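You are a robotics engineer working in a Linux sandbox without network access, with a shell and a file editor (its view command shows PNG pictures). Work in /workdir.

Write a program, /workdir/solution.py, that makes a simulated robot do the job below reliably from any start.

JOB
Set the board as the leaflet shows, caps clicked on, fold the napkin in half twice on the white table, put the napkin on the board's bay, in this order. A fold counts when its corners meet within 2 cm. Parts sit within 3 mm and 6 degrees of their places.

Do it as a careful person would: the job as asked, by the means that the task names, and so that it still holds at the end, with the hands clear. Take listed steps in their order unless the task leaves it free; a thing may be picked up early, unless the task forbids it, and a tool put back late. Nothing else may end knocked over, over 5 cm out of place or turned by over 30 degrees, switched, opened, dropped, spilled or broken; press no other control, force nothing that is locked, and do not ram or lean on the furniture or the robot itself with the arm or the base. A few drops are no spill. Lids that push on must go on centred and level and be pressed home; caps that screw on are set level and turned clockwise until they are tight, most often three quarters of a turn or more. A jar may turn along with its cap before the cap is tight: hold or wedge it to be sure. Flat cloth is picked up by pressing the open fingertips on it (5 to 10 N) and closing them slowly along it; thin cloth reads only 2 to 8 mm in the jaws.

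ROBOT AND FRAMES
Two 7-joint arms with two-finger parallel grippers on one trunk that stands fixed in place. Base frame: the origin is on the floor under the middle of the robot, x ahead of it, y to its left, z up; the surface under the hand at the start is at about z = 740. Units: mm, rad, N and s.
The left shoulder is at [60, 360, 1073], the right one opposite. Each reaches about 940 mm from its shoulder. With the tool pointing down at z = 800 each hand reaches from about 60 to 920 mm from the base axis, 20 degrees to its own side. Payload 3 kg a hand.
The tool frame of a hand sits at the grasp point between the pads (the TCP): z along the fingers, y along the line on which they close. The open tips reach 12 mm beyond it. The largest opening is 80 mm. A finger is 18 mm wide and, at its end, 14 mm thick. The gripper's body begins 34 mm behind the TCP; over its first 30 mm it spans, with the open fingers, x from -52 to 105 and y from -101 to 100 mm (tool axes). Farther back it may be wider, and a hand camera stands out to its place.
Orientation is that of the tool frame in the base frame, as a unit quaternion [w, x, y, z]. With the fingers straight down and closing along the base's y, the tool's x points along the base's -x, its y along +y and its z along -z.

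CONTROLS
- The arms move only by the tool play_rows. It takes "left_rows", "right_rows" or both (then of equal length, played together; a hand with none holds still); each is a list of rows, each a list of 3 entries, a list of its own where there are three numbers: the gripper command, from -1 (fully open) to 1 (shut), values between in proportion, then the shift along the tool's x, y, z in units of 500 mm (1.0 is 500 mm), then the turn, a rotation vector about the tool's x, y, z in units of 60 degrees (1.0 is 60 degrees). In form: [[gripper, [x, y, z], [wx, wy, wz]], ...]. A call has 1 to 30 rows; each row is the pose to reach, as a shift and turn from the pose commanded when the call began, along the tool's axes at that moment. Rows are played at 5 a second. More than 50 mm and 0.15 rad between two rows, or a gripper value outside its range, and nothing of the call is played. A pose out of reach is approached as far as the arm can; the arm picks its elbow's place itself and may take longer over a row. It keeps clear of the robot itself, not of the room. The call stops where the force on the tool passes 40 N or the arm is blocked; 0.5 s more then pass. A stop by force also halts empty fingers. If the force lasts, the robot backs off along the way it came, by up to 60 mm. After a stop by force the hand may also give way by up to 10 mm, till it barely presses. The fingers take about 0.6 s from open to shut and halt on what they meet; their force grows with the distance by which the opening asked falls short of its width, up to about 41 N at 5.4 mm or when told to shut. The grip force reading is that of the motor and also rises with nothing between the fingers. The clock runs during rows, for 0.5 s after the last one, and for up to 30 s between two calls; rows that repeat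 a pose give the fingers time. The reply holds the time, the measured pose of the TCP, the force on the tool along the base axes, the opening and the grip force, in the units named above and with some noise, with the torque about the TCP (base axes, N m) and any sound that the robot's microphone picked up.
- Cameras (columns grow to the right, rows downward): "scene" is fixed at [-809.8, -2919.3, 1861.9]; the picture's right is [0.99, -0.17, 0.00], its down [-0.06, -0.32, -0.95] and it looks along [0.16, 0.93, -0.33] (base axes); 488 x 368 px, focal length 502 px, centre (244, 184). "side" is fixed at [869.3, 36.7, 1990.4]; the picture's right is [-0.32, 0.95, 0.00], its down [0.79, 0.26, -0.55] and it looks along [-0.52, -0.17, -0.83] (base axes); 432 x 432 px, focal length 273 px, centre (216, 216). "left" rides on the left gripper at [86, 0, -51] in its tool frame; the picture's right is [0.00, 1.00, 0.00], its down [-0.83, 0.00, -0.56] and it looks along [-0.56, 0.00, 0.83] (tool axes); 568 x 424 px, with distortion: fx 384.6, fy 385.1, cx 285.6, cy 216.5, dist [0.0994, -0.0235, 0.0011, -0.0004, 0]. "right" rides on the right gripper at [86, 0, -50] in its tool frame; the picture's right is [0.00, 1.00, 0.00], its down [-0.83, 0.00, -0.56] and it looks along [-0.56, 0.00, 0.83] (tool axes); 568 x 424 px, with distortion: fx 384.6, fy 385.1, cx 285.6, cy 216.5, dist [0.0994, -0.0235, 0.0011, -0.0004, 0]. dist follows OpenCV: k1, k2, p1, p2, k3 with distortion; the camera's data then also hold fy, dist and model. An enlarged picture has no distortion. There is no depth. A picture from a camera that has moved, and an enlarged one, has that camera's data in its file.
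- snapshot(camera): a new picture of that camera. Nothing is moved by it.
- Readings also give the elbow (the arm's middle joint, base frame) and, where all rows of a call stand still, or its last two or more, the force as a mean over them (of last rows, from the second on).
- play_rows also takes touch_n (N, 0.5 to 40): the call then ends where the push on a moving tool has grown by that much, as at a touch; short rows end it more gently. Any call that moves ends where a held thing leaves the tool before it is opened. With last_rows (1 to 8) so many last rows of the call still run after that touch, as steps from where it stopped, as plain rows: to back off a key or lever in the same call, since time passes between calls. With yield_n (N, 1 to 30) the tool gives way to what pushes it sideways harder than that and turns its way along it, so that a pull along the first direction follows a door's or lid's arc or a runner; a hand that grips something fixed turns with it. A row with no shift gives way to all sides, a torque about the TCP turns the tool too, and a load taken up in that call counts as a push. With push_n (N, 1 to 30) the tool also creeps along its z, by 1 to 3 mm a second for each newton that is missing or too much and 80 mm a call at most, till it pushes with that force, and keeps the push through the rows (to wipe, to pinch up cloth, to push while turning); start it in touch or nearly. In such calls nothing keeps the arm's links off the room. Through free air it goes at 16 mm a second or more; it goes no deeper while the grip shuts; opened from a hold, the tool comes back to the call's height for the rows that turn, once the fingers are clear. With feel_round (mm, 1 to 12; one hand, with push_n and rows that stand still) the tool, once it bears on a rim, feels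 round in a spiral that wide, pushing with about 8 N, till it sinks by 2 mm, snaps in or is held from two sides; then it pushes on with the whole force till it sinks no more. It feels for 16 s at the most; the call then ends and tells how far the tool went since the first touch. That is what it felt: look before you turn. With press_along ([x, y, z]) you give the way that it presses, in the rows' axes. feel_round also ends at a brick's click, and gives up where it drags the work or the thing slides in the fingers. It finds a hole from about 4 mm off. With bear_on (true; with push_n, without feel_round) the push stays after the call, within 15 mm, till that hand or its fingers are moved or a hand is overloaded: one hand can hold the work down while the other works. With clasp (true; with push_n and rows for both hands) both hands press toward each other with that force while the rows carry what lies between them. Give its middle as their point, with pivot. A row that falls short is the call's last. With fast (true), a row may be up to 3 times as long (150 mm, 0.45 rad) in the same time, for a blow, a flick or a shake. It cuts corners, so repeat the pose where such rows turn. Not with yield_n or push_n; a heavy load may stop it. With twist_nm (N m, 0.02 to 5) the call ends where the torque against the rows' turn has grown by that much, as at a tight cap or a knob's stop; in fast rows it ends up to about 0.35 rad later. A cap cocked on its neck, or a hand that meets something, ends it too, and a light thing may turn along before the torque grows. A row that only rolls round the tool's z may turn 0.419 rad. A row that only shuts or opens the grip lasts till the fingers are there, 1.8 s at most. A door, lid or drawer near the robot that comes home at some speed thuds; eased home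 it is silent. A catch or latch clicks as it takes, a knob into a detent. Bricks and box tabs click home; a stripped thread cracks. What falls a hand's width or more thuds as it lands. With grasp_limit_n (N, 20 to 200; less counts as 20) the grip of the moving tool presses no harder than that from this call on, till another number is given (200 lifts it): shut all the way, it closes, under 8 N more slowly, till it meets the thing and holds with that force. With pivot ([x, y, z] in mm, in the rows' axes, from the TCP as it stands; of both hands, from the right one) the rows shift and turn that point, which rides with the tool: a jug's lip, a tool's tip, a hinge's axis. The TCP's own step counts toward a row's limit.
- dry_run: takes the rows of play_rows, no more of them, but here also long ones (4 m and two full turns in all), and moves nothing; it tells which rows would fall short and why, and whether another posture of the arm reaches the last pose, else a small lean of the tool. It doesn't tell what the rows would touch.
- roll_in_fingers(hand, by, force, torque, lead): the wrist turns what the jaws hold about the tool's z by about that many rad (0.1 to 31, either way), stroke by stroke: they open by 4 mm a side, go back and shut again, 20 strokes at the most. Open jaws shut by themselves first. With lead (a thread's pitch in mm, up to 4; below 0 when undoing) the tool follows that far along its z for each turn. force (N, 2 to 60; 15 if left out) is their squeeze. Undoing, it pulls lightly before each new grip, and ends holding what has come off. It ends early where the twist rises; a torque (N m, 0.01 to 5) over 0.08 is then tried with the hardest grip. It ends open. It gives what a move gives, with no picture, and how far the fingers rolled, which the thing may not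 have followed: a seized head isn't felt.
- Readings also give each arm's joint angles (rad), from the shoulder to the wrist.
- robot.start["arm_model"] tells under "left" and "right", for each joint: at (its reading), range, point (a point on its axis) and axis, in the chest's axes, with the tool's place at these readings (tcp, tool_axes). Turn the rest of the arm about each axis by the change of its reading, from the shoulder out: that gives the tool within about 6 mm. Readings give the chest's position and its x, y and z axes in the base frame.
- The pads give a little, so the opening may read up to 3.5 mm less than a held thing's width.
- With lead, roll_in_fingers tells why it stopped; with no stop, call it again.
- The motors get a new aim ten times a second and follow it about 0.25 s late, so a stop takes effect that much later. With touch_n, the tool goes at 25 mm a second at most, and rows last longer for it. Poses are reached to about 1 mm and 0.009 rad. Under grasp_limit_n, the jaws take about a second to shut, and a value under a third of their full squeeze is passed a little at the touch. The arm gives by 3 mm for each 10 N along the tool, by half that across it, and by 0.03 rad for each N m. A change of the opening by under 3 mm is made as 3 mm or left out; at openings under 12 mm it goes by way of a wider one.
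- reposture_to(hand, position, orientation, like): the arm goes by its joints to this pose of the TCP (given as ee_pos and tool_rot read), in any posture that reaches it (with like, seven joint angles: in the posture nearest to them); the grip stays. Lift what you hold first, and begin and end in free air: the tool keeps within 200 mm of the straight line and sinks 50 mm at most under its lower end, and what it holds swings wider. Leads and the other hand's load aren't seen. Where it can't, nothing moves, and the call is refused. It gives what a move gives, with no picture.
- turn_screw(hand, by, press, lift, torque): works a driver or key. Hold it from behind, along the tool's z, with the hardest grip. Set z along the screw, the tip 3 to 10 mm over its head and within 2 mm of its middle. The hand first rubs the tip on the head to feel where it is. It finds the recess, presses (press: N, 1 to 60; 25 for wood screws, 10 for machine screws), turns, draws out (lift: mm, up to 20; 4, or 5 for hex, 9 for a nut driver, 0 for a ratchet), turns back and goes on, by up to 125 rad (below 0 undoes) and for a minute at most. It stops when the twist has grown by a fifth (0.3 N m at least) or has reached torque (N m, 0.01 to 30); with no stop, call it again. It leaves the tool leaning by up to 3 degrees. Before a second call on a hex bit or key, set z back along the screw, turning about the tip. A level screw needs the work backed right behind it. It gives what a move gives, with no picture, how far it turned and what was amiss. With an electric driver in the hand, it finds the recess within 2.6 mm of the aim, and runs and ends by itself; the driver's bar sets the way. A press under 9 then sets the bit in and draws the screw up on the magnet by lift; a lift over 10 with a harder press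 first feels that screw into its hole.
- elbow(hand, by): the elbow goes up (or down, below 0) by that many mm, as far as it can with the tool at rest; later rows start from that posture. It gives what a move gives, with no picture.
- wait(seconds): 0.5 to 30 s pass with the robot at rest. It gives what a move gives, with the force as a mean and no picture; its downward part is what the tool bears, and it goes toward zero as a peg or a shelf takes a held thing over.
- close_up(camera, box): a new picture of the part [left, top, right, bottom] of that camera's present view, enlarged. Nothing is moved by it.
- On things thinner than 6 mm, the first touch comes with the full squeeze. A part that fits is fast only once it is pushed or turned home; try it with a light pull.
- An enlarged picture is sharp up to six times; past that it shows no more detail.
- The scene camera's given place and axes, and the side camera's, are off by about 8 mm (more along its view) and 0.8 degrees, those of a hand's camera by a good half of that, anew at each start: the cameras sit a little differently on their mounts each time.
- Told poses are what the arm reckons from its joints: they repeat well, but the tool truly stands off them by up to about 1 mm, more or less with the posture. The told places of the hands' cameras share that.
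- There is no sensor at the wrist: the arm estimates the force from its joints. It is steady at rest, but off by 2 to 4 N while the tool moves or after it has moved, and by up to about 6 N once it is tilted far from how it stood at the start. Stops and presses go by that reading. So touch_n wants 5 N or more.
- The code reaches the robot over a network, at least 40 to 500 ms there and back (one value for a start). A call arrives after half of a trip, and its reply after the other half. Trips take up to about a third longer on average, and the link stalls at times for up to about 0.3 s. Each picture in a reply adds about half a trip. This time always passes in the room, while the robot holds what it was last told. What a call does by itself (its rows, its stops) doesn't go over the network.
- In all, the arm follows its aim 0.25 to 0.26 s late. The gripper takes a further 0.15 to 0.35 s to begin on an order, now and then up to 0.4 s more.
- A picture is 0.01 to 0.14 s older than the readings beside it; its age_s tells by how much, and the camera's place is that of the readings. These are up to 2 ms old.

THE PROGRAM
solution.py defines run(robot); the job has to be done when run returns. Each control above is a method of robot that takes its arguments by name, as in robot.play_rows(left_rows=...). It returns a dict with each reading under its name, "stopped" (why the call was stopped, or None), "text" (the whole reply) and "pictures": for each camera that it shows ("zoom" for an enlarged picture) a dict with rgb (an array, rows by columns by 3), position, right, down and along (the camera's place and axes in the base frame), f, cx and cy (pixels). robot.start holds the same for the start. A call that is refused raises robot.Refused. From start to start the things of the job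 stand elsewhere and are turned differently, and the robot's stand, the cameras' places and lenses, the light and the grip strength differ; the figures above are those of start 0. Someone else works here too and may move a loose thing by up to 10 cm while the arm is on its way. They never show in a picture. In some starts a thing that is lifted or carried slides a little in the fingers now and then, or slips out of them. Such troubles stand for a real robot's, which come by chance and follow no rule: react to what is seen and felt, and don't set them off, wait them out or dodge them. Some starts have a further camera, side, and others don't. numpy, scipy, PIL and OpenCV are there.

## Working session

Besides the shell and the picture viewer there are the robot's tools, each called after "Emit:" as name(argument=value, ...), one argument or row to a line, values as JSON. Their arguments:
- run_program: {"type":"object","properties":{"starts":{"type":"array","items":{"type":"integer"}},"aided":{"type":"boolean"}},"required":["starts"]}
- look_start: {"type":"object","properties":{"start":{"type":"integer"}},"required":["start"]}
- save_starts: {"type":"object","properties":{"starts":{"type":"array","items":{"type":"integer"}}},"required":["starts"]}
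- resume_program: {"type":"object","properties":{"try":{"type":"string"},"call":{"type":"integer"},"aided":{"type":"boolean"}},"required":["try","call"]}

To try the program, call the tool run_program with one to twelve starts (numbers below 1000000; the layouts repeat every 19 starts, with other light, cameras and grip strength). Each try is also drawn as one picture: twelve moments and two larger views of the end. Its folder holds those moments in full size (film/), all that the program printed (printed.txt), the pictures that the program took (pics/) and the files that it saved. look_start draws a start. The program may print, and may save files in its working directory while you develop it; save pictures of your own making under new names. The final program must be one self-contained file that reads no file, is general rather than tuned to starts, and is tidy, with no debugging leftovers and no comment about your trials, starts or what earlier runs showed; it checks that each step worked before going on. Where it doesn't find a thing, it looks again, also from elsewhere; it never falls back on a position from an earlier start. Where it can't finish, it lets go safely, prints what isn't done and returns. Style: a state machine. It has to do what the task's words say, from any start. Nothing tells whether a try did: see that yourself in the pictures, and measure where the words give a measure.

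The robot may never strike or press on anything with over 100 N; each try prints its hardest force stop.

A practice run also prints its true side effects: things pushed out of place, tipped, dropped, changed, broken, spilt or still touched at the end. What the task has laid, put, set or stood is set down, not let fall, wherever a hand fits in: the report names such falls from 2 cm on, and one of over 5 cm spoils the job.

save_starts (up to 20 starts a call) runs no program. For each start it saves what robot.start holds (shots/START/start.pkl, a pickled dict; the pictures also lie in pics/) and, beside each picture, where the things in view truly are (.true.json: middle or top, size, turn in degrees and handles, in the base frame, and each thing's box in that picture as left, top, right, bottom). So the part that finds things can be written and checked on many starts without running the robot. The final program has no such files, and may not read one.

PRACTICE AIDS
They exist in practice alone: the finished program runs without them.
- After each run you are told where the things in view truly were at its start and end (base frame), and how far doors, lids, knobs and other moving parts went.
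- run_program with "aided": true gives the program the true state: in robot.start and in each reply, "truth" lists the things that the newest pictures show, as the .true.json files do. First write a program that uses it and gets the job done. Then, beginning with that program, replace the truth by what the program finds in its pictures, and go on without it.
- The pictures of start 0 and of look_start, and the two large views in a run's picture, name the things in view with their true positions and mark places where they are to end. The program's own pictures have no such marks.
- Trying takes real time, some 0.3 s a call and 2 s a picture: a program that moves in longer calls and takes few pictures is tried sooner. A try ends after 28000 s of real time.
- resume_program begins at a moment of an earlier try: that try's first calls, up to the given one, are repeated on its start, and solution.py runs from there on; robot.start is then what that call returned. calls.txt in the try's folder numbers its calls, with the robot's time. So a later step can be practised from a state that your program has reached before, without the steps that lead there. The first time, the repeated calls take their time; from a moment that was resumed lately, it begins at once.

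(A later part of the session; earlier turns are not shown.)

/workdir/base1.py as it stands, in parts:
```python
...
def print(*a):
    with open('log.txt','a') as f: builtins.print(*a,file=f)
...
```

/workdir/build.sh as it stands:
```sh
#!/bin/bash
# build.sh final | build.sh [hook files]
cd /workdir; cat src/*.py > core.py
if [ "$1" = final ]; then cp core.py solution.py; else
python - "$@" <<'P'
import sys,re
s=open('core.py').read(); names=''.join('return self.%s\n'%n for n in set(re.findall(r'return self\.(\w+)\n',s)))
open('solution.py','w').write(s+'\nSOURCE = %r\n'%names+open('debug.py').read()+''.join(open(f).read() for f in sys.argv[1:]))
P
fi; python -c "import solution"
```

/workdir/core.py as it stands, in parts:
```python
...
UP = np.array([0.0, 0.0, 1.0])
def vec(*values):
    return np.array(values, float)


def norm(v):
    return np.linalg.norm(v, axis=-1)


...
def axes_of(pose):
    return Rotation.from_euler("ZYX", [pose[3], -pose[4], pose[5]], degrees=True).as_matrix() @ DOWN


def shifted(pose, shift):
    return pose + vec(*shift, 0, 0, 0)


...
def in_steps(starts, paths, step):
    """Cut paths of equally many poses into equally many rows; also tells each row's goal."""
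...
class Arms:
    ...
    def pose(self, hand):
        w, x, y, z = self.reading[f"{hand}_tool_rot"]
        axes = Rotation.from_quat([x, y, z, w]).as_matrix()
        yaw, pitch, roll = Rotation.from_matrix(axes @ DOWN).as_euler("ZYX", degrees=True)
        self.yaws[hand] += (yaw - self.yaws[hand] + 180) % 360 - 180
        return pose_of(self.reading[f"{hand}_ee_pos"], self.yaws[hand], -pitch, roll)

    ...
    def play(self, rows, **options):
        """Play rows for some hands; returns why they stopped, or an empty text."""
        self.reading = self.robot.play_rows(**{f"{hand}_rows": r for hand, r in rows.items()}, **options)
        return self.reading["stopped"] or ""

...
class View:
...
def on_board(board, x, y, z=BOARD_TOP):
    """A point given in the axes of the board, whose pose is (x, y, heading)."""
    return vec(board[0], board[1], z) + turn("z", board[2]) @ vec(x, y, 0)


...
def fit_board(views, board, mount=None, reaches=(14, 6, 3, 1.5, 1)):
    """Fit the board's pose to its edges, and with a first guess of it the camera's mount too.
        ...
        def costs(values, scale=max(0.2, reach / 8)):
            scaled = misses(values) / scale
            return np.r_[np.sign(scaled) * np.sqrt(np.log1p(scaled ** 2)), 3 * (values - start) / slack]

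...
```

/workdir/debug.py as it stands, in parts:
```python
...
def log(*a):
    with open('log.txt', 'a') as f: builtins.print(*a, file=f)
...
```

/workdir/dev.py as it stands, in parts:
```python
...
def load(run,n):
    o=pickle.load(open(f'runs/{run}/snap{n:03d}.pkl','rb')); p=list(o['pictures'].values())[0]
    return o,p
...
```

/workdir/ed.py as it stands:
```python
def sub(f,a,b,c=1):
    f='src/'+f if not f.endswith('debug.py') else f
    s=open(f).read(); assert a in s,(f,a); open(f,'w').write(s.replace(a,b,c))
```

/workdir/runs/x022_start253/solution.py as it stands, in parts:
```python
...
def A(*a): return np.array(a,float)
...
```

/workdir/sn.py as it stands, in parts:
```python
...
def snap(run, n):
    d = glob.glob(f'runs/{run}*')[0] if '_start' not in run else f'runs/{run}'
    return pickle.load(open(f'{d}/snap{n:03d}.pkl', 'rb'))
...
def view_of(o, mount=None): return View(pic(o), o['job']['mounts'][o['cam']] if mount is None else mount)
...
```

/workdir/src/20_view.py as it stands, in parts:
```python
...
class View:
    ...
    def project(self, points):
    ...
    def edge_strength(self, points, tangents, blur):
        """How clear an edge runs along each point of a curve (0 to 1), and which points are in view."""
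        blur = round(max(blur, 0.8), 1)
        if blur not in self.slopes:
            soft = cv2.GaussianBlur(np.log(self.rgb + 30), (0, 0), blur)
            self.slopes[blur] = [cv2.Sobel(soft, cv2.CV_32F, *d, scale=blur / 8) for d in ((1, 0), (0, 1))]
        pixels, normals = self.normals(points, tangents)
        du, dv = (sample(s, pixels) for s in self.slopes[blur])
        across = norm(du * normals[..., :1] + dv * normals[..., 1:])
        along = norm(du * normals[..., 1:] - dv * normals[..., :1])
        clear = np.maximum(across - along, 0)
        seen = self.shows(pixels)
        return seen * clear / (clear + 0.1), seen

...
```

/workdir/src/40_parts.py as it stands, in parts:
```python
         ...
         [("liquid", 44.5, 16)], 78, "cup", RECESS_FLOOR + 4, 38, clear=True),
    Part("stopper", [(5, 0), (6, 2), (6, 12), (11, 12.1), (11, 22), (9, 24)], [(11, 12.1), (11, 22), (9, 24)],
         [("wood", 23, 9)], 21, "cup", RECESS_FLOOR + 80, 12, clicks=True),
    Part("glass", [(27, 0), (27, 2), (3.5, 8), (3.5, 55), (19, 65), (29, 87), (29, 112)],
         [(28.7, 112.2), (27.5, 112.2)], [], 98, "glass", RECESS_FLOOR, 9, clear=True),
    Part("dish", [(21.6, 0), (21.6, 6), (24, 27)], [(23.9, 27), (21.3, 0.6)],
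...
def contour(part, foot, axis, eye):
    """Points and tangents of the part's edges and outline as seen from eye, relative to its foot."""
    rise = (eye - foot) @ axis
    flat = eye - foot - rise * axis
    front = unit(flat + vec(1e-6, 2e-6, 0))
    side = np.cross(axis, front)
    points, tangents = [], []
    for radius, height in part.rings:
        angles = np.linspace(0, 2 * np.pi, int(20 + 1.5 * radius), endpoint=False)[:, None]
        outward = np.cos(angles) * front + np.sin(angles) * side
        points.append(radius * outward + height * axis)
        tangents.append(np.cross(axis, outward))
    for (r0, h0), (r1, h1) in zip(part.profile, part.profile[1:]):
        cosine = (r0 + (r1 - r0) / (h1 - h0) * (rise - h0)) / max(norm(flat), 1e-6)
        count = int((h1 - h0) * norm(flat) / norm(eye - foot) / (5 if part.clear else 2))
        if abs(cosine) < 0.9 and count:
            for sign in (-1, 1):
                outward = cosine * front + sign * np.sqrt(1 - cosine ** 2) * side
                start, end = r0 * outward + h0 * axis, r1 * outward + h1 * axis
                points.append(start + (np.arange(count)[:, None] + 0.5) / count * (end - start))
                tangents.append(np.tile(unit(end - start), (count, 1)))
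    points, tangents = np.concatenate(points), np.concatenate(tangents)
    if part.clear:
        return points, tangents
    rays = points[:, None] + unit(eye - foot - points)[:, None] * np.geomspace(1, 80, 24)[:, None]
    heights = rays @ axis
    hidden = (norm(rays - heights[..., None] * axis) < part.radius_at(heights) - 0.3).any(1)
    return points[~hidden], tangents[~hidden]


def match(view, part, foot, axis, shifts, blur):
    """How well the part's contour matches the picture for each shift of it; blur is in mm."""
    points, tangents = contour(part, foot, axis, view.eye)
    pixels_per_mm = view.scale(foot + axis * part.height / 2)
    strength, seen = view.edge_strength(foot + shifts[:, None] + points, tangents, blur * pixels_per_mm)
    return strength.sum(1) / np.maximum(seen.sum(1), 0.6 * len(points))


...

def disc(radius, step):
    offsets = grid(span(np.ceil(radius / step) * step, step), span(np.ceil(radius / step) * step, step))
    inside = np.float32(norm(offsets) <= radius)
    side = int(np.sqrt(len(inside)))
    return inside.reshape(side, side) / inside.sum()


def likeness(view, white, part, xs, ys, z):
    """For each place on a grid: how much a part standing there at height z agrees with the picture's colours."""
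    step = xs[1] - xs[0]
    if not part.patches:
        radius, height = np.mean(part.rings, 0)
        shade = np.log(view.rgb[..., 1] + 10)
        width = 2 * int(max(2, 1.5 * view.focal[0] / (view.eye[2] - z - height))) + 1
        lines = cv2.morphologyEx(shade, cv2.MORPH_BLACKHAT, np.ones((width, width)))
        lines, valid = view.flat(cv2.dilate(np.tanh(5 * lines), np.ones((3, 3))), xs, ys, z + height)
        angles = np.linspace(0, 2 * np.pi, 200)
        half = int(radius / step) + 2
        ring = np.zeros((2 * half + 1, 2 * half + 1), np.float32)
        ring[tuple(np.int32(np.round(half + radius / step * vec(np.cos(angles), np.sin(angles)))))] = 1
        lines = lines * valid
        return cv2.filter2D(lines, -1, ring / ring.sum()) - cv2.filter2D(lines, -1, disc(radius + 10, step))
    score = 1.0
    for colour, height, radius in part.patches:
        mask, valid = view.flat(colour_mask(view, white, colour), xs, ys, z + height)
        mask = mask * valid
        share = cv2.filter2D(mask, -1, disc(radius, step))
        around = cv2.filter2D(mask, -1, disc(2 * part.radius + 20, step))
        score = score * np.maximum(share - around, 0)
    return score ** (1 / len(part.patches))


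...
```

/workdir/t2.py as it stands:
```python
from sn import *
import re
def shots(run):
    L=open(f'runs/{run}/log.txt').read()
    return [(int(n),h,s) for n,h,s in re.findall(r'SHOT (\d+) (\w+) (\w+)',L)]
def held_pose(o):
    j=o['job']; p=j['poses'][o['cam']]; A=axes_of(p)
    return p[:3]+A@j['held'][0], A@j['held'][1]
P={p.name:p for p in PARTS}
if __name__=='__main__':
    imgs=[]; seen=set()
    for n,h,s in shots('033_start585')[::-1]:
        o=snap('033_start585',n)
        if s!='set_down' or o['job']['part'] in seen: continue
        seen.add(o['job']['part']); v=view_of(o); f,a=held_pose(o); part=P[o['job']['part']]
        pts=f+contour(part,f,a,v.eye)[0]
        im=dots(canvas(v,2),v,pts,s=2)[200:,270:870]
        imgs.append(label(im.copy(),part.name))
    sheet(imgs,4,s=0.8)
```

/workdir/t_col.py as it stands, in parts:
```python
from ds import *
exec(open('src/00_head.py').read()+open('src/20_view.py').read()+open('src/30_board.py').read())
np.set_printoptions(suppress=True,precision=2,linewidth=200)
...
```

View /workdir/v/a.png

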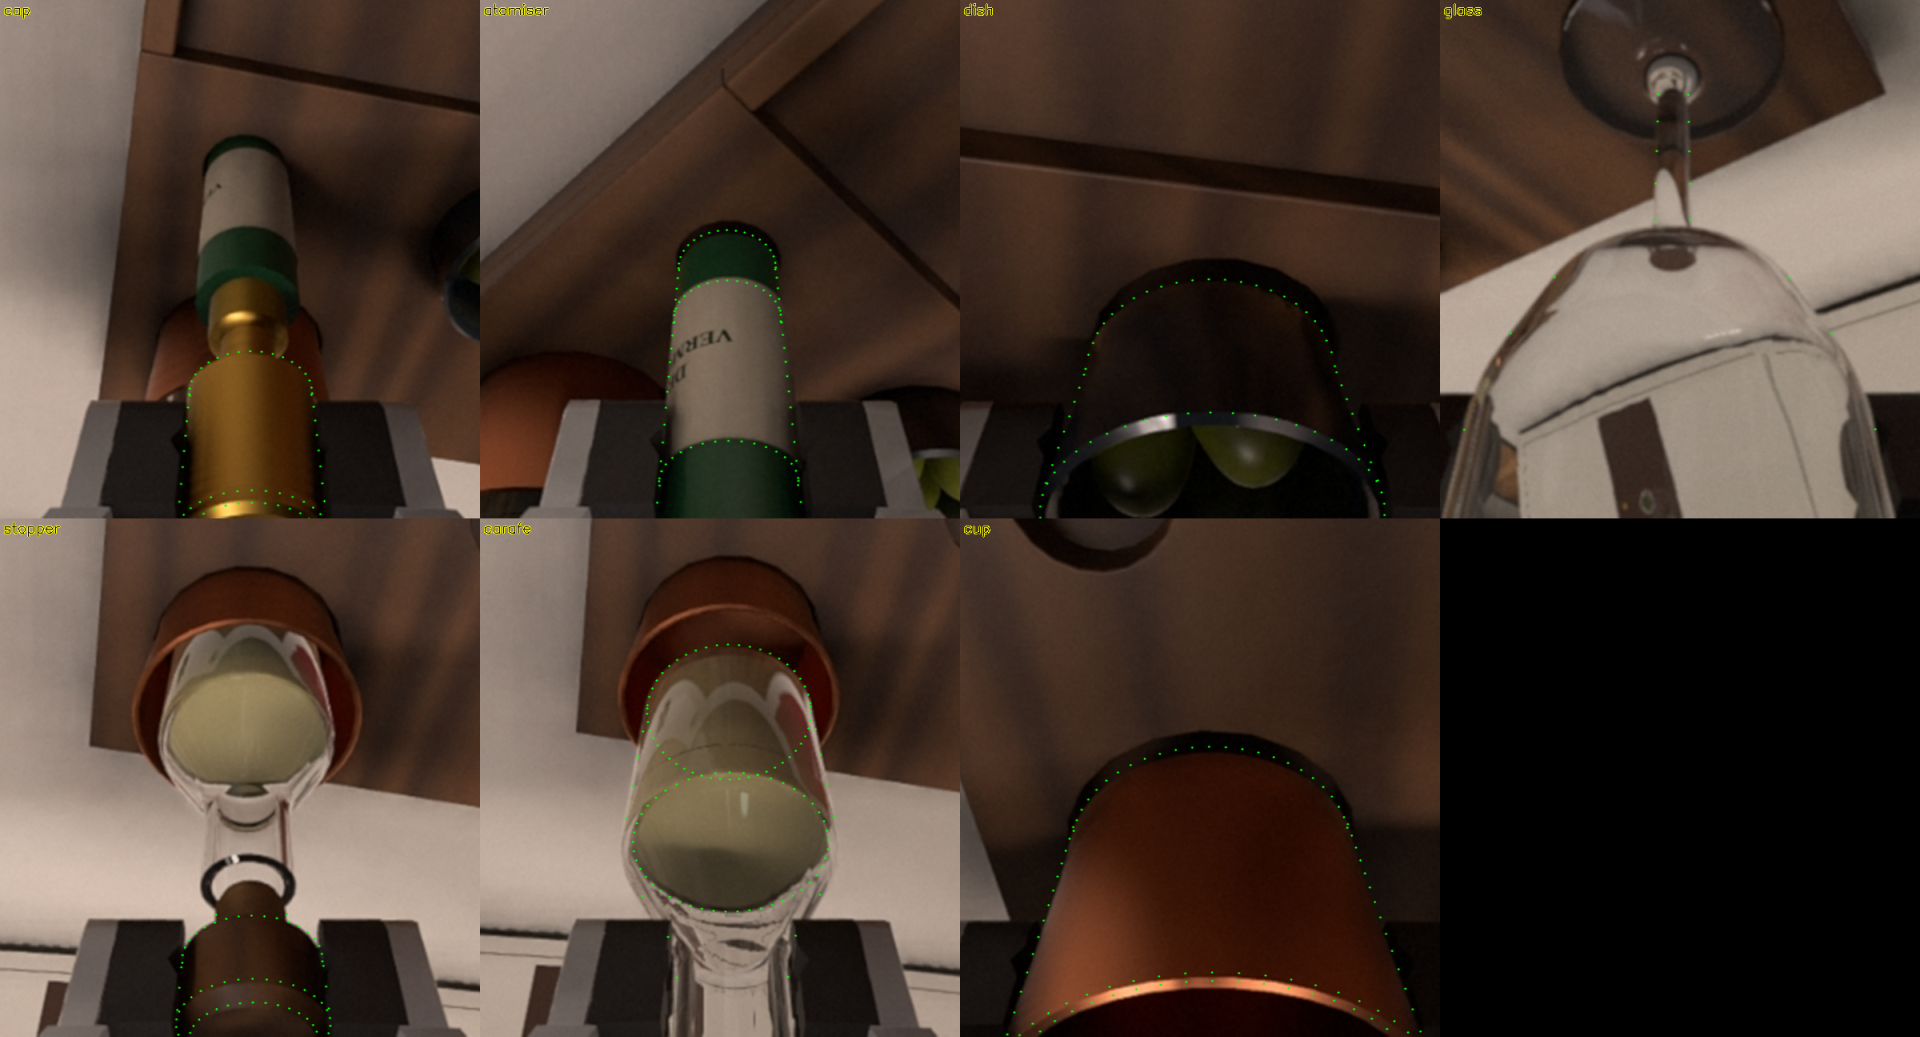

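```bash
cd /workdir; python - <<'E'
from ed import sub
sub('40_parts.py','''def disc(radius, step):''','''def fit_pose(views, part, foot, axis, shifts, turns, pivot, doubt=0.02):
    """Move the part's contour to where it matches the pictures best.

    It may be shifted by about each of the vectors in shifts, and turned round pivot by about each of the
    rotation vectors in turns (degrees); doubt is the loss in match that going so far costs.
    Returns the foot, the axis and the match.
    """
    moves = np.array([[*shift, 0, 0, 0] for shift in shifts] + [[0, 0, 0, *np.radians(t)] for t in turns])
    noise = np.random.default_rng(0).standard_normal((14, 300, len(moves)))
    noise[:, 0] = 0
    mean, spread = np.zeros(len(moves)), np.eye(len(moves))

    def moved(amounts, points):
        change = np.atleast_2d(amounts @ moves)
        turned = Rotation.from_rotvec(change[:, 3:]).as_matrix()
        return pivot + change[:, None, :3] + (points - pivot) @ turned.transpose(0, 2, 1), turned

    for draws in noise:
        trials = mean + draws @ spread.T
        (there,), (turned,) = moved(mean, foot[None])
        scores = 0.0
        for view in views:
            points, tangents = contour(part, there[0], turned @ axis, view.eye)
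            placed, turnings = moved(trials, foot + points @ turned)
            pixels = view.project(placed)
            blur = min(6.0, 0.3 * np.median(norm(pixels - pixels[0])))
            strength, seen = view.edge_strength(placed, tangents @ turned @ turnings.transpose(0, 2, 1), blur)
            scores = scores + strength.sum(1) / max(seen[0].sum(), 0.3 * len(points)) / len(views)
        best = trials[np.argsort(doubt * (trials ** 2).sum(1) - scores)[:30]]
        spread = np.linalg.cholesky(0.7 * np.cov(best.T) + 0.3 * spread @ spread.T)
        mean = best.mean(0)
    (there,), (turned,) = moved(mean, foot[None])
    return there[0], turned @ axis, float(scores[0])


def disc(radius, step):''')
sub('20_view.py','blur = round(max(blur, 0.8), 1)','blur = round(1.25 ** round(np.log(max(blur, 0.8)) / np.log(1.25)), 1)')
sub('40_parts.py','[(11, 12.1), (11, 22), (9, 24)],','[(5.3, 0.4), (11, 12.1), (11, 22), (9, 24)],')
sub('40_parts.py','[(28.7, 112.2), (27.5, 112.2)], []','[(28.7, 112.2), (27.5, 112.2), (26.8, 1)], []')
sub('40_parts.py','radius, height = np.mean(part.rings, 0)','radius, height = np.mean(part.rings[:2], 0)')
sub('40_parts.py','(5 if part.clear else 2)','(3 if part.clear else 2)')
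E
./build.sh; cat > t3.py <<'E'
from t2 import *
import time,sys
from multiprocessing import Pool
def inhand(o,dz=0,dl=0):
    v=view_of(o); f,a=held_pose(o); part=P[o['job']['part']]; p=o['job']['poses'][o['cam']]; A=axes_of(p)
    R=Rotation.from_rotvec(A[:,1]*np.radians(dl)).as_matrix()
    f0=p[:3]+R@(f-p[:3])+dz*UP; a0=R@a
    f2,a2,sc=fit_pose([v],part,f0,a0,[2*A[:,0],0.6*A[:,1],5*a0],[4*A[:,1],0.8*A[:,0]],p[:3])
    side=A[:,1]; fw=np.cross(side,UP)
    return v,part,f2,a2,np.array([(f2-f)@fw,(f2-f)@side,(f2-f)[2],np.degrees((a2-a)@fw),np.degrees((a2-a)@side),sc*100])
def one(k):
    run,n=k; o=snap(run,n); t=time.time()
    r=[inhand(o,*d)[-1] for d in ((0,0),(5,0),(3,5))]
    return o['job']['part'],run,n,r,(time.time()-t)/3
if __name__=='__main__':
    K=[(r[5:],n) for r in sorted(glob.glob('runs/03[23]_*')) for n,h,s in shots(r[5:]) if s==sys.argv[1]]
    R=Pool(2).map(one,K)
    for name in P:
        X=np.array([r[3] for r in R if r[0]==name]); print(name,len(X),'t=%.1f'%np.mean([r[4] for r in R]))
        print('   mean',X[:,0].mean(0),'sd',X[:,0].std(0),'max',abs(X[:,0]).max(0))
        for k in (1,2): d=X[:,k]-X[:,0]; print('   off start: rms',np.sqrt((d**2).mean(0)),'max',abs(d).max(0))
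    print([r[3][0] for r in R if r[0]=='glass' and '587' in r[1]])
E
OMP_NUM_THREADS=1 python t3.py carry
```

```text
cup 12 t=0.2
   mean [ 1.1  0.   0.  -0.3  0.  48.4] sd [0.4 0.6 0.7 0.5 0.2 6.1] max [ 1.8  1.1  1.1  1.1  0.4 59.7]
   off start: rms [0.2 0.1 0.4 0.5 0.1 0.5] max [0.4 0.2 0.9 1.3 0.3 1.6]
   off start: rms [0.3 0.  0.1 1.  0.1 1.2] max [0.9 0.1 0.3 3.3 0.1 3.8]
carafe 9 t=0.2
   mean [ 0.9  0.  -1.6 -0.9  0.  39. ] sd [0.9 0.8 1.  0.7 0.3 2.3] max [ 3.2  1.2  3.   2.5  0.6 42.8]
   off start: rms [0.3 0.1 0.3 0.2 0.1 0.3] max [0.8 0.3 0.6 0.4 0.3 1. ]
   off start: rms [0.9 0.4 0.5 0.7 0.2 0.4] max [2.4 1.1 1.2 2.1 0.6 0.7]
stopper 12 t=0.2
   mean [-0.1  0.3  0.7  0.6 -0.  42.5] sd [0.4 0.7 0.3 0.5 0.1 6.7] max [ 0.6  1.6  1.3  1.5  0.3 52.2]
   off start: rms [0.3 0.  0.4 0.4 0.1 0.7] max [0.9 0.1 1.  0.9 0.1 2.3]
   off start: rms [0.8 0.4 0.3 1.9 0.1 2. ] max [2.  1.5 0.8 6.3 0.2 6.4]
glass 4 t=0.2
   mean [ 0.5  0.4  0.5 -0.3 -0.  42.3] sd [0.2 0.5 0.4 0.3 0.3 3. ] max [ 0.7  0.8  1.1  0.6  0.4 44.9]
   off start: rms [0.1 0.  0.2 0.1 0.  0.1] max [0.1 0.  0.2 0.1 0.  0.1]
   off start: rms [0.1 0.  0.1 0.  0.  0.1] max [0.1 0.  0.1 0.  0.  0.2]
dish 3 t=0.2
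   mean [ 1.4  0.3 -0.4 -0.6 -0.  39.5] sd [0.3 0.4 0.2 0.3 0.1 5.2] max [ 1.8  0.7  0.7  0.9  0.1 46.9]
   off start: rms [0.9 0.2 1.  0.5 0.1 3.4] max [1.5 0.4 1.8 0.8 0.2 6. ]
   off start: rms [1.6 0.1 0.9 3.2 0.2 3.8] max [2.6 0.1 1.2 4.2 0.4 6.1]
atomiser 3 t=0.2
   mean [-0.6  0.5  0.6 -0.8 -0.1 42.5] sd [0.3 0.4 0.2 0.3 0.1 1.8] max [ 1.1  1.   0.9  1.   0.2 44.6]
   off start: rms [0.1 0.  0.5 0.8 0.  1.5] max [0.2 0.  0.7 1.2 0.  2.1]
   off start: rms [0.7 0.1 0.5 1.4 0.2 0.9] max [0.9 0.2 0.8 2.2 0.3 1.2]
cap 3 t=0.2
   mean [-0.4  0.4 -1.2  0.4 -0.  41.9] sd [ 0.9  0.7  3.1  0.4  0.1 12.4] max [ 1.5  1.2  5.6  0.8  0.1 54.3]
   off start: rms [0.1 0.  0.1 0.1 0.1 0.4] max [0.1 0.  0.2 0.2 0.1 0.7]
   off start: rms [1.2 0.1 1.2 2.7 0.2 2. ] max [1.8 0.2 1.6 4.  0.3 3.3]
[array([ 0.6, -0.4,  0.4,  0.1,  0.4, 43.3])]
```

```bash
cd /workdir; cat > t4.py <<'E'
from t3 import *
FULL = {'cup': 'copper cup', 'carafe': 'small carafe', 'stopper': 'carafe stopper', 'glass': 'small martini glass', 'dish': 'olive dish', 'atomiser': 'vermouth atomiser', 'cap': 'atomiser cap'}
def true_board(run):
    for n,h,s in shots(run):
        for t in snap(run,n)['truth']:
            if t['name']=='martini board': return np.array(t['centre'],float)
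def one(k):
    run,n,B=k; o=snap(run,n); T={t['name']:t for t in o['truth']}
    v,part,f,a,r=inhand(o)
    if FULL[part.name] not in T: return None
    b,_,share=fit_board([v],o['job']['board'],reaches=(3,1.5,1))
    A=axes_of(o['job']['poses'][o['cam']]); side=A[:,1]; fw=np.cross(side,UP)
    c=f+a*part.height/2; f0,a0=held_pose(o); c0=f0+a0*part.height/2
    # offset of the told frame near the recesses
    off=on_board(b,90,0,0)-vec(B[0]+90,B[1],0)
    e=c-off-T[FULL[part.name]]['centre']; e0=c0-off-T[FULL[part.name]]['centre']
    return part.name,np.array([e@fw,e@side,e[2],e0@fw,e0@side,e0[2],share*100,r[3]]),run,n
if __name__=='__main__':
    K=[]
    for r in sorted(glob.glob('runs/'+sys.argv[2])):
        B=true_board(r[5:]); K+=[(r[5:],n,B) for n,h,s in shots(r[5:]) if s==sys.argv[1]]
    R=[r for r in Pool(2).map(one,K) if r and r[1][6]>40]
    for name in P:
        X=np.array([r[1] for r in R if r[0]==name])
        if len(X): print('%-9s'%name,len(X),'mean',X.mean(0),'sd',X.std(0))
E
OMP_NUM_THREADS=1 python t4.py carry '03[123]_*';  OMP_NUM_THREADS=1 python t4.py set_down '03[123]_*'
```

```text
cup       12 mean [ 0.8  0.1  0.2 -0.   0.1  0.  69.8 -0.4] sd [0.5 0.6 0.6 0.5 1.  0.2 6.3 0.6]
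carafe    12 mean [ 0.2 -0.2 -0.6  0.  -0.3  0.8 73.8 -0.7] sd [0.4 0.4 0.5 0.4 0.7 1.  1.7 0.7]
stopper   11 mean [ 0.4  0.   0.1  0.3 -0.3 -0.5 72.5  0.5] sd [0.4 0.4 0.4 0.4 1.  0.4 6.4 0.5]
glass     4 mean [ 0.2  0.1  0.4  0.  -0.2 -0.1 62.9 -0.3] sd [0.4 0.6 0.5 0.2 0.4 0.6 3.1 0.3]
dish      3 mean [ 1.5  0.3 -0.3  0.2  0.   0.1 69.1 -0.6] sd [0.3 0.6 0.7 0.3 0.8 0.5 2.6 0.3]
atomiser  3 mean [-1.8 -0.6  0.5 -0.7 -1.1 -0.1 67.3 -0.8] sd [0.2 0.3 0.4 0.4 0.5 0.2 4.  0.3]
cap       3 mean [-0.1 -0.2 -2.1  0.3 -0.6 -0.9 60.5  0.4] sd [0.8 0.4 3.5 0.2 0.4 0.5 1.7 0.4]
cup       12 mean [ 0.2  0.  -1.1 -0.   0.  -0.1 62.8  0.4] sd [1.  0.6 2.4 0.6 0.8 0.2 3.9 1.5]
carafe    12 mean [ 0.  -0.2 -0.5 -0.1 -0.3  0.8 72.5 -0.4] sd [0.4 0.5 0.6 0.3 0.9 1.1 2.5 0.6]
stopper   9 mean [ 0.  -0.3 -1.3  0.2 -0.5 -0.6 72.9  0.4] sd [0.5 0.3 2.5 0.6 0.9 0.4 2.4 0.9]
glass     4 mean [-0.4 -0.  -0.3  0.1 -0.  -0.4 63.9  0.3] sd [0.5 0.3 0.6 0.4 0.3 0.3 6.9 0.2]
dish      3 mean [ 0.1 -0.1 -1.2  0.1 -0.2 -0.1 73.4  2.1] sd [1.8 0.9 1.  0.7 1.1 0.3 2.9 3.1]
atomiser  3 mean [-1.4 -0.7  0.1 -0.8 -1.   0.2 64.1  0.3] sd [0.3 0.1 0.5 0.2 0.3 0.2 7.3 1.1]
cap       3 mean [-0.3 -0.4 -2.2  0.1 -0.8 -0.6 56.6  1.6] sd [0.4 0.5 3.1 0.5 0.8 0.8 2.1 0.6]
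```

```bash
cd /workdir; cat > h_track.py <<'E'
def HOOK(job):
    arms = job.arms; r = arms.robot
    def exp():
        hand = 'right'
        cmd = {}
        now = arms.pose(hand); cmd['p'], cmd['A'] = now[:3], axes_of(now)
        def go(poses, tag, **k):
            rows = [[-1.0, (cmd['A'].T @ (p[:3] - cmd['p']) / 500).tolist(), (Rotation.from_matrix(cmd['A'].T @ axes_of(p)).as_rotvec() / np.radians(60)).tolist()] for p in poses]
            arms.play({hand: rows}, **k); cmd['p'], cmd['A'] = poses[-1][:3], axes_of(poses[-1])
            m = arms.pose(hand); log('E %-8s' % tag, np.round(m - poses[-1], 2).tolist(), 'foot', np.round(m[:3] + axes_of(m)[:, 2] * 98 - poses[-1][:3] - axes_of(poses[-1])[:, 2] * 98, 2).tolist()[:2])
        def path(a, b, step=45): return in_steps({hand: a}, {hand: [b]}, step)[0][hand]
        last = now
        for g in (vec(690, -200, 990, 15, 0, 0), vec(600, -100, 990, -40, 7, 0), vec(760, -300, 990, 100, 0, 0)):
            go(path(last, g), 'far'); go([g] * 2, 'still'); go([g] * 5, 'still5')
            for k in range(3): g = shifted(g, -6 * UP); go([g, g], 'down6')
            go([g] * 5, 'still5')
            for k in range(2): n = shifted(g, -6 * UP); go(path(g, n, 2), 'touch6', touch_n=7); g = n
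            for d in ((.5, 0), (.5, 0), (0, .5), (0, .5), (-.5, -.5)): g = shifted(g, (*d, 0)); go([g, g], 'lat%.1f,%.1f' % d)
            for k in range(2): n = shifted(g, -6 * UP); go(path(g, n, 1), 'slow6'); g = n
            last = g
        for ps in ([vec(360, -366, 860, 44, 7, 0), vec(360, -366, 764, 44, 7, 0)], [vec(700, -300, 800, 0, -60, 0)], [vec(600, -200, 900, 0, 0, 0), vec(600, -200, 800, 0, 45, 0)]):
            o = r.dry_run(right_rows=arms.rows(hand, ps)); log('DRY', {k: v for k, v in o.items() if k != 'truth'})
        log(r.start['arm_model']['right'])
    job.find_board = exp
E
./build.sh h_track.py
```

```text
(no output)
```

Emit:
run_program(
  starts=[589],
  aided=true,
)

```text
start 589: the program ran to its end; ended at 64 s after 51 calls; force stops 0; side effects: none; picture: runs/034_start589/film.png
truly, at the start (base frame, mm): small martini glass middle [675.0, 222.0, 796.0], turned 63.0 degrees; copper cup middle [652.0, -3.0, 761.0], turned 176.0 degrees; olive dish middle [451.0, -311.0, 753.0], turned 174.0 degrees; vermouth atomiser middle [384.0, -330.0, 778.0], turned -99.0 degrees; small carafe middle [777.0, -339.0, 784.0], turned -33.0 degrees; carafe stopper middle [765.0, 179.0, 752.0], turned 30.0 degrees; atomiser cap middle [721.0, -190.0, 752.0], turned -12.0 degrees; napkin middle [478.0, 105.0, 740.0], its own corners [[345.0, 241.0, 741.0], [341.0, -19.0, 742.0], [604.0, -26.0, 741.0], [608.0, 234.0, 741.0]], 100% lying open; white table top [675.0, 410.0, 740.0], turned 90.0 degrees; board's bay top [450.0, -160.0, 753.0], turned -90.0 degrees; small holder middle [660.0, 104.0, 746.0], turned -90.0 degrees; martini board middle [515.0, -160.0, 751.0], turned -90.0 degrees; lemon bitters bottle middle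 [525.0, -495.0, 792.0], turned 12.0 degrees; plum bitters bottle middle [607.0, -495.0, 792.0], turned 12.0 degrees; orange bitters bottle middle [690.0, -495.0, 792.0], turned 0.0 degrees; leaflet middle [927.0, -136.0, 873.0], turned -91.0 degrees
truly, at the end (base frame, mm): small martini glass middle [675.0, 222.0, 796.0], turned 63.0 degrees; copper cup middle [652.0, -3.0, 761.0], turned 176.0 degrees; olive dish middle [451.0, -311.0, 753.0], turned 174.0 degrees; vermouth atomiser middle [384.0, -330.0, 778.0], turned -99.0 degrees; small carafe middle [777.0, -339.0, 784.0], turned -33.0 degrees; carafe stopper middle [765.0, 179.0, 752.0], turned 30.0 degrees; atomiser cap middle [721.0, -190.0, 752.0], turned -12.0 degrees; napkin middle [478.0, 105.0, 740.0], its own corners [[345.0, 241.0, 741.0], [341.0, -19.0, 742.0], [604.0, -26.0, 741.0], [608.0, 234.0, 741.0]], 100% lying open; white table top [675.0, 410.0, 740.0], turned 90.0 degrees; board's bay top [450.0, -160.0, 753.0], turned -90.0 degrees; small holder middle [660.0, 104.0, 746.0], turned -90.0 degrees; leaflet middle [927.0, -136.0, 873.0], turned -91.0 degrees; orange bitters bottle middle [690.0, -495.0, 792.0], turned 0.0 degrees; plum bitters bottle middle [607.0, -495.0, 792.0], turned 12.0 degrees; martini board middle [515.0, -160.0, 751.0], turned -90.0 degrees; lemon bitters bottle middle [525.0, -495.0, 792.0], turned 12.0 degrees
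```

```bash
cd /workdir; grep -vE "^  t=|^  dry" runs/034_start589/log.txt | cut -c1-1500
```

```text
E far      [0.0, 0.3, 0.8, 0.17, -0.0, 0.0] foot [0.0, 0.3]
E still    [-0.4, 0.1, 0.0, 0.06, 0.23, -0.03] foot [-0.01, 0.15]
E still5   [-0.4, 0.1, 0.1, 0.06, 0.23, -0.03] foot [-0.01, 0.15]
E down6    [-0.2, 0.2, 0.2, 0.06, 0.23, -0.03] foot [0.19, 0.25]
E down6    [-0.1, 0.1, -0.4, 0.06, 0.23, -0.03] foot [0.29, 0.15]
E down6    [-0.2, 0.2, 0.2, 0.06, 0.11, -0.02] foot [-0.01, 0.23]
E still5   [-0.2, 0.3, 0.4, 0.06, 0.23, -0.03] foot [0.19, 0.35]
E touch6   [-0.2, 0.4, -0.1, 0.06, 0.23, -0.03] foot [0.19, 0.45]
E touch6   [0.1, 0.3, 0.4, 0.06, 0.23, -0.03] foot [0.49, 0.35]
E lat0.5,0.0 [-0.4, 0.3, 0.4, 0.06, 0.23, -0.03] foot [-0.01, 0.35]
E lat0.5,0.0 [0.0, -0.3, 0.6, 0.06, 0.23, -0.03] foot [0.39, -0.25]
E lat0.0,0.5 [0.0, -0.7, 0.7, 0.06, 0.23, -0.03] foot [0.39, -0.65]
E lat0.0,0.5 [-0.4, 0.4, 0.8, 0.06, 0.23, -0.03] foot [-0.01, 0.45]
E lat-0.5,-0.5 [-0.3, -0.2, 0.6, 0.06, 0.23, -0.03] foot [0.09, -0.15]
E slow6    [-0.3, -0.1, 0.2, 0.06, 0.23, -0.03] foot [0.09, -0.05]
E slow6    [-0.1, -0.2, -0.4, 0.06, 0.23, -0.03] foot [0.29, -0.15]
E far      [0.1, -0.4, 0.2, -0.06, 0.11, -0.09] foot [0.13, -0.65]
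E still    [0.1, -0.4, 0.3, 0.05, 0.0, -0.14] foot [-0.04, -0.58]
E still5   [0.1, -0.4, 0.3, 0.05, 0.0, -0.14] foot [-0.04, -0.58]
E down6    [0.0, -0.3, 0.0, 0.05, 0.0, -0.14] foot [-0.14, -0.48]
E down6    [0.2, 0.0, 0.0, 0.05, 0.0, -0.14] foot [0.06, -0.18]
E down6    [-0.2, 0.1, 0.1, 0.05, 0.0, -0.14] foot [-0.34, -0.08]
E still5   [-0.1, 0.1, 0.2, 0.05, 0.0, -0.14] foot [-0.24, -0.08]
E touch6   [0.1, 0.1, 0.4, 0.05, 0.0, -0.14] foot [-0.04, -0.08]
E touch6   [0.1, 0.3, 0.2, 0.05, 0.0, -0.14] foot [-0.04, 0.12]
E lat0.5,0.0 [-0.4, 0.3, 0.2, 0.05, 0.0, -0.14] foot [-0.54, 0.12]
E lat0.5,0.0 [0.1, 0.0, 0.0, 0.05, 0.0, -0.14] foot [-0.04, -0.18]
E lat0.0,0.5 [0.1, -0.5, 0.1, 0.05, 0.0, -0.14] foot [-0.04, -0.68]
E lat0.0,0.5 [0.2, 0.0, 0.5, 0.05, 0.0, -0.14] foot [0.06, -0.18]
E lat-0.5,-0.5 [0.7, -0.5, 0.1, 0.05, 0.0, -0.14] foot [0.56, -0.68]
E slow6    [0.5, -0.3, 0.4, 0.05, 0.0, -0.14] foot [0.36, -0.48]
E slow6    [0.8, 0.0, 0.3, 0.05, 0.0, -0.14] foot [0.66, -0.18]
E far      [0.2, 0.5, 0.2, 0.14, 0.25, 0.06] foot [0.03, 0.9]
E still    [0.0, 0.0, -0.2, -0.02, 0.24, -0.1] foot [0.1, 0.43]
E still5   [0.0, 0.1, -0.2, -0.02, 0.24, -0.1] foot [0.1, 0.53]
E down6    [0.2, 0.0, 0.0, -0.02, 0.24, -0.1] foot [0.3, 0.43]
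E down6    [0.2, -0.2, 0.0, -0.02, 0.24, -0.1] foot [0.3, 0.23]
E down6    [0.4, 0.1, 0.3, -0.02, 0.24, -0.1] foot [0.5, 0.53]
E still5   [0.4, 0.0, 0.3, -0.02, 0.24, -0.1] foot [0.5, 0.43]
E touch6   [0.3, 0.1, -0.2, -0.02, 0.24, -0.1] foot [0.4, 0.53]
E touch6   [0.4, -0.3, 0.3, -0.02, 0.07, -0.09] foot [0.53, -0.15]
E lat0.5,0.0 [-0.1, -0.3, 0.5, -0.02, 0.24, -0.1] foot [0.0, 0.13]
E lat0.5,0.0 [0.2, -0.6, 0.4, -0.02, 0.24, -0.1] foot [0.3, -0.17]
E lat0.0,0.5 [0.6, -0.1, 0.3, -0.02, 0.07, -0.09] foot [0.73, 0.05]
E lat0.0,0.5 [0.6, -0.6, 0.2, -0.02, 0.24, -0.1] foot [0.7, -0.17]
E lat-0.5,-0.5 [0.3, 0.1, -0.1, -0.02, 0.24, -0.1] foot [0.4, 0.53]
E slow6    [0.5, 0.0, -0.1, -0.02, 0.07, -0.09] foot [0.63, 0.15]
E slow6    [0.2, -0.6, 0.0, -0.02, 0.07, -0.09] foot [0.33, -0.45]
DRY {'stopped': None, 'text': 'every row is in reach', 'every row is in reach': '', 'pictures': {}}
DRY {'stopped': None, 'text': 'right hand would fall short: row 1 (row 1: the arm is stretched; short by 66.0 mm and 0.803 rad; no clear posture reaches the last pose from here)', 'right hand would fall short': 'row 1 (row 1: the arm is stretched; short by 66.0 mm and 0.803 rad; no clear posture reaches the last pose from here)', 'pictures': {}}
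DRY {'stopped': None, 'text': 'every row is in reach', 'every row is in reach': '', 'pictures': {}}
{'at': [0.09477, -0.3187, 0.0754, 2.54137, 0.03002, 0.91787, 0.148], 'range': [[-2.86234, 2.86234], [-1.72788, 1.72788], [-2.86234, 2.86234], [0.10472, 3.03687], [-2.86234, 2.86234], [-0.57596, 3.12414], [-3.64774, 2.07694]], 'point': [[60.0, -360.0, 0.0], [60.0, -360.0, 0.0], [-38.6, -369.4, 300.1], [38.6, -355.8, 325.9], [389.5, -300.9, 158.2], [389.5, -300.9, 158.2], [476.6, -287.8, 51.2]], 'axis': [[0.0, 0.0, 1.0], [-0.0946, 0.9955, 0.0], [-0.3119, -0.0296, 0.9497], [-0.1656, 0.9859, -0.0236], [0.7858, 0.1174, -0.6072], [-0.1477, 0.989, 0.0002], [0.0002, 0.0002, -1.0]], 'slides': [False, False, False, False, False, False, False], 'tcp': [476.6, -287.8, -48.8], 'tool_axes': [[-1.0, -0.0002, -0.0002], [-0.0002, 1.0, 0.0002], [0.0002, 0.0002, -1.0]]}
```

```bash
cd /workdir
python - <<'E'
from t2 import *
for run in ('033_start587','033_start584'):
  for n,h,s in shots(run):
    if s in('approach','release') or n in (1,8,13):
        o=snap(run,n); st=o['state']; print(run[-3:],n,h[0],s[:4],o['job']['poses'][h][:5].round().astype(int),np.round(st[h+'_joint angles'],1),np.int32(st[h+'_elbow']))
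E
grep -h "out of reach" runs/03[123]*/log.txt | cut -c1-200; python - <<'E'
import pickle
o=pickle.load(open('/workdir/runs/033_start587/snap048.pkl','rb'))
print([t for t in o['truth'] if 'glass' in t['name']])
E
```

```text
587 1 r find [ 471 -150 1098    0  -25] [ 0.2 -0.   0.2  2.   0.2  1.6  0.4] [ 128 -329 1391]
587 8 r cali [ 480 -239 1040    0  -25] [ 0.1 -0.   0.2  2.2  0.1  1.5  0.2] [ 128 -342 1392]
587 13 r surv [ 465 -328 1078    0  -25] [-0.  -0.2  0.1  2.2  0.   1.6  0. ] [  92 -353 1398]
587 19 l appr [647 296 859 -81   0] [ 0.   0.4  0.1  2.1 -0.1  0.6 -1.3] [ 267  350 1325]
587 24 l rele [ 450 -208  866  -55   -1] [ 0.8  0.7  0.1  1.6 -0.1  0.9  0.1] [ 224  154 1266]
587 25 r appr [ 452 -208  864   21    0] [ 0.2  0.   0.2  2.7 -0.   0.4  0. ] [ 151 -327 1384]
587 30 r rele [ 640 -269  865    9    0] [ 0.1  0.4  0.1  2.1 -0.1  0.6  0. ] [ 260 -338 1329]
587 31 r appr [ 433 -360  898    0    0] [-0.  -0.2  0.   2.8  0.   0.5  0. ] [  83 -359 1399]
587 36 r rele [ 640 -268  915    9    0] [ 0.1  0.3  0.1  2.1 -0.   0.7  0. ] [ 236 -340 1347]
587 37 r appr [642 172 862  52   0] [ 0.6  1.1  0.3  0.9 -0.2  1.2 -0.1] [ 310 -163 1148]
587 42 r rele [ 640 -267  927    9    0] [ 0.1  0.3  0.1  2.1 -0.   0.8  0. ] [ 231 -339 1351]
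587 43 l appr [761  93 922 -21   0] [ 0.4  0.8 -0.1  1.3  0.1  1.1 -0. ] [ 321  250 1235]
587 48 l rele [ 644 -146  935  -39    0] [ 0.7  0.9  0.   1.1 -0.   1.2  0. ] [ 286  165 1208]
587 49 r appr [ 359 -366  861   44    7] [ 0.8 -0.4 -1.1  3.  -0.9  0.4 -0.3] [  43 -481 1374]
584 1 r find [ 468 -151 1097    0  -25] [ 0.2 -0.   0.2  2.   0.2  1.6  0.4] [ 124 -330 1392]
584 8 r cali [ 528 -140 1039    0  -25] [0.2 0.2 0.2 1.9 0.1 1.5 0.4] [ 191 -319 1369]
584 13 r surv [ 515 -229 1078    0  -25] [0.1 0.  0.2 2.  0.1 1.6 0.2] [ 152 -340 1386]
584 19 l appr [676 403 861  89  14] [ 0.2  0.5 -0.2  2.  -0.2  0.7  1.7] [ 283  334 1310]
584 24 l rele [ 691 -173  866  -40   14] [ 0.5  1.1  0.4  1.  -0.4  0.9  0.2] [ 324  185 1153]
584 25 r appr [ 731 -273  898    7    0] [ 0.1  0.6 -0.   1.7  0.   0.9 -0. ] [ 301 -328 1291]
584 30 r rele [ 690 -171  915   17    0] [ 0.2  0.5  0.1  1.8 -0.   0.9  0. ] [ 276 -301 1310]
584 31 r appr [742  55 861  16  21] [ 0.6  0.9 -0.   1.4 -0.2  0.5  0.4] [ 311 -202 1208]
584 36 r rele [ 498 -109  847   30   21] [ 0.4  0.3  0.   2.6 -0.3 -0.1  0.3] [ 208 -288 1355]
584 37 r appr [ 498 -108  860   30    0] [ 0.2  0.3  0.3  2.4 -0.1  0.5  0.1] [ 206 -303 1359]
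584 42 r rele [ 691 -167  927   17    0] [ 0.1  0.5  0.2  1.8 -0.1  0.9  0.1] [ 278 -317 1312]
584 43 l appr [803 280 922 -16   0] [-0.   0.8  0.2  1.3 -0.2  1.1 -0.1] [ 343  352 1236]
584 48 l rele [692 -44 935 -33   0] [ 0.4  0.8  0.3  1.3 -0.3  1.1  0.1] [ 315  238 1235]
584 49 r appr [ 588 -275  861   49    0] [ 0.   0.3  0.1  2.3 -0.1  0.6 -0.7] [ 233 -344 1349]
584 54 r rele [ 631 -104  851    9    0] [ 0.4  0.5  0.1  1.9 -0.1  0.7  0.3] [ 276 -274 1302]
584 55 r appr [ 513 -298  887    8    0] [ 0.1  0.1 -0.   2.5 -0.   0.5 -0. ] [ 162 -346 1382]
584 60 r rele [ 622 -184  900   48    1] [ 0.1  0.3  0.2  2.1 -0.1  0.7 -0.5] [ 240 -320 1341]
584 61 r appr [608 112 860  41   0] [ 0.6  0.8  0.2  1.4 -0.2  0.9  0.1] [ 291 -198 1237]
584 66 r rele [ 622 -183  905   17    0] [ 0.2  0.3  0.1  2.1 -0.   0.7  0. ] [ 238 -313 1342]
     > right hand out of reach, approached as far as the arm can: row 1 (row 1: the arm would meet the robot's body; short by 11.0 mm and 0.0 rad)
[{'name': 'small martini glass', 'centre': [688.0, -197.0, 774.0], 'size': [58.0, 55.0, 112.0], 'yaw': 44.0, 'tilt': 96, 'foot_top_z': [737.0, 811.0]}]
```

```bash
cd /workdir; python - <<'E'
from t2 import *
for run in sorted(glob.glob('runs/03[23]_*')):
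  run=run[5:]; out=[]; B=None
  for n,h,s in shots(run):
    o=snap(run,n); T={t['name']:t for t in o['truth']}
    if 'martini board' in T: B=np.array(T['martini board']['centre'])
    if o['job']['part'] in('carafe','stopper') and s in('carry','set_down','release') and 'small carafe' in T:
        c=np.array(T['small carafe']['centre'])-B-(125,-62,0)
        if abs(c[:2]).max()<10: out.append(f"{o['job']['part'][:2]}/{s[:3]} {c[0]:.0f},{c[1]:.0f}"+(" st %.0f,%.0f"%tuple((np.array(T['carafe stopper']['centre'])-B-(125,-62,0))[:2]) if o['job']['part']=='stopper' and s=='set_down' and 'carafe stopper' in T else ''))
  if out: print(run[-3:],' | '.join(out))
E
grep -B3 -A3 heard runs/033_start58[458]/log.txt | grep -E "push_n|touch|NOTE" | cut -c19-140
```

```text
576 ca/car -2,0 | ca/set -2,0 | ca/rel 0,1 | st/car 0,1 | st/set 0,1 st -192,63 | st/rel 0,1 | st/car 0,1 | st/set 0,1 st 0,2
578 ca/car 2,-1 | ca/set 2,-1 | ca/rel 2,-2 | st/car 2,-2 | st/set 2,-2 st 2,-2
579 ca/car 1,1 | ca/set 1,1 | ca/rel 1,1 | st/car 1,1 | st/set 1,1 st -193,61 | st/rel 1,1 | st/car 1,1 | st/set 1,1 st 1,1
582 ca/car 1,0 | ca/set 1,-1 | ca/rel 0,-1 | st/car 0,-1 | st/set 0,-1 st 0,-1
584 ca/car 1,3 | ca/set 1,1 | ca/rel 1,2 | st/car 1,2 | st/set 1,2 st -191,63 | st/rel 1,2 | st/car 1,2 | st/set 1,2 st 0,3 | st/rel 1,3
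585 ca/car 0,0 | ca/set 1,0 | ca/rel 1,0 | st/car 1,0 | st/set 1,0 st 1,0 | st/rel 1,-1
586 ca/car -1,0 | ca/set 1,0 | ca/rel 1,0 | st/car 1,0 | st/set 1,0 st 2,-1 | st/rel -1,0
587 ca/car 1,2 | ca/set 0,3 | ca/rel 0,2 | st/car 0,2 | st/set 0,2 st -1,3 | st/rel -1,3
588 ca/car 2,0 | ca/set 1,-1 | ca/rel 2,0 | st/car 2,0 | st/set 2,0 st 3,2 | st/rel 2,0
log.txt-  t=286.5 [5] {'push_n': 16} r [693.1, -168.0, 853.4] F=[-2.2, 0.4, 15.5] T=[-0.11, -0.2, 0.09] w=21.1 gf=26.0
log.txt-  t=288.5 [5] {'push_n': 20} r [693.6, -167.9, 851.3] F=[-2.7, -0.8, 18.3] T=[-0.15, -0.08, 0.15] w=20.7 gf=25.4
log.txt-  t=290.5 [5] {'push_n': 25} r [693.9, -167.6, 850.6] F=[-4.0, -1.2, 24.2] T=[-0.28, -0.03, 0.2] w=20.7 gf=25.3
log.txt-NOTE set_down [1.02, 0.66, -2.9]
log.txt-  t=457.3 [10] {'touch_n': 7} r [622.9, -182.2, 830.3] F=[-0.5, 0.3, 5.3] T=[-0.24, -0.13, -0.02] w=20.4 gf=26.1
log.txt-  t=459.3 [5] {'push_n': 8} r [623.0, -182.7, 829.0] F=[-1.5, -0.6, 8.8] T=[-0.16, -0.1, 0.02] w=20.4 gf=26.4
log.txt-NOTE set_down [0.61, -0.51, -0.4]
log.txt-  t=216.1 [5] {'push_n': 16} r [742.0, -222.7, 854.6] F=[-1.7, 1.6, 16.1] T=[-0.28, 0.12, -0.04] w=21.1 gf=27.5
log.txt-  t=217.7 [5] {'push_n': 20} r [742.8, -222.5, 853.5] F=[-2.7, 3.0, 18.9] T=[-0.42, -0.08, -0.05] w=21.1 gf=26.8
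log.txt-  t=219.4 [5] {'push_n': 25} r [743.2, -222.3, 850.8] F=[-3.2, 1.1, 25.1] T=[-0.29, 0.09, -0.07] w=20.9 gf=27.0
log.txt-NOTE set_down [0.34, 0.03, -2.7]
log.txt-  t=340.7 [10] {'touch_n': 7} r [673.3, -233.7, 829.3] F=[-0.8, 2.4, 4.4] T=[-0.39, 0.13, 0.0] w=20.1 gf=26.7
log.txt-  t=342.3 [5] {'push_n': 8} r [673.8, -233.8, 829.1] F=[-1.3, 1.3, 8.0] T=[-0.26, 0.19, -0.1] w=20.1 gf=27.5
log.txt-  t=343.9 [5] {'push_n': 12} r [673.6, -233.8, 828.5] F=[-1.8, 1.7, 12.3] T=[-0.28, 0.26, -0.15] w=20.1 gf=27.2
log.txt-NOTE set_down [-0.1, 0.02, -0.6]
log.txt-  t=188.9 [5] {'push_n': 12} r [745.1, -121.8, 855.7] F=[-3.2, -1.2, 12.0] T=[-0.05, -0.18, -0.07] w=20.9 gf=31.3
log.txt-  t=190.6 [5] {'push_n': 16} r [745.4, -121.6, 855.6] F=[-3.8, -1.6, 17.1] T=[-0.11, -0.19, -0.07] w=20.9 gf=30.6
log.txt-  t=192.2 [5] {'push_n': 20} r [745.7, -121.4, 854.5] F=[-4.6, -1.9, 18.8] T=[-0.09, -0.2, -0.11] w=20.9 gf=31.1
log.txt-NOTE set_down [0.11, -0.71, 0.6]
log.txt-  t=321.5 [10] {'touch_n': 7} l [674.9, -134.4, 830.6] F=[-0.3, -0.4, 5.0] T=[0.2, -0.16, 0.22] w=19.7 gf=30.3
log.txt-  t=323.1 [5] {'push_n': 8} l [675.3, -134.9, 830.4] F=[-1.5, -0.9, 7.8] T=[0.22, -0.27, 0.23] w=19.7 gf=31.3
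log.txt-  t=324.7 [5] {'push_n': 12} l [674.9, -135.3, 829.7] F=[-2.1, -0.3, 11.7] T=[0.35, -0.22, 0.2] w=19.7 gf=31.3
log.txt-NOTE set_down [0.37, -0.76, 0.1]
```

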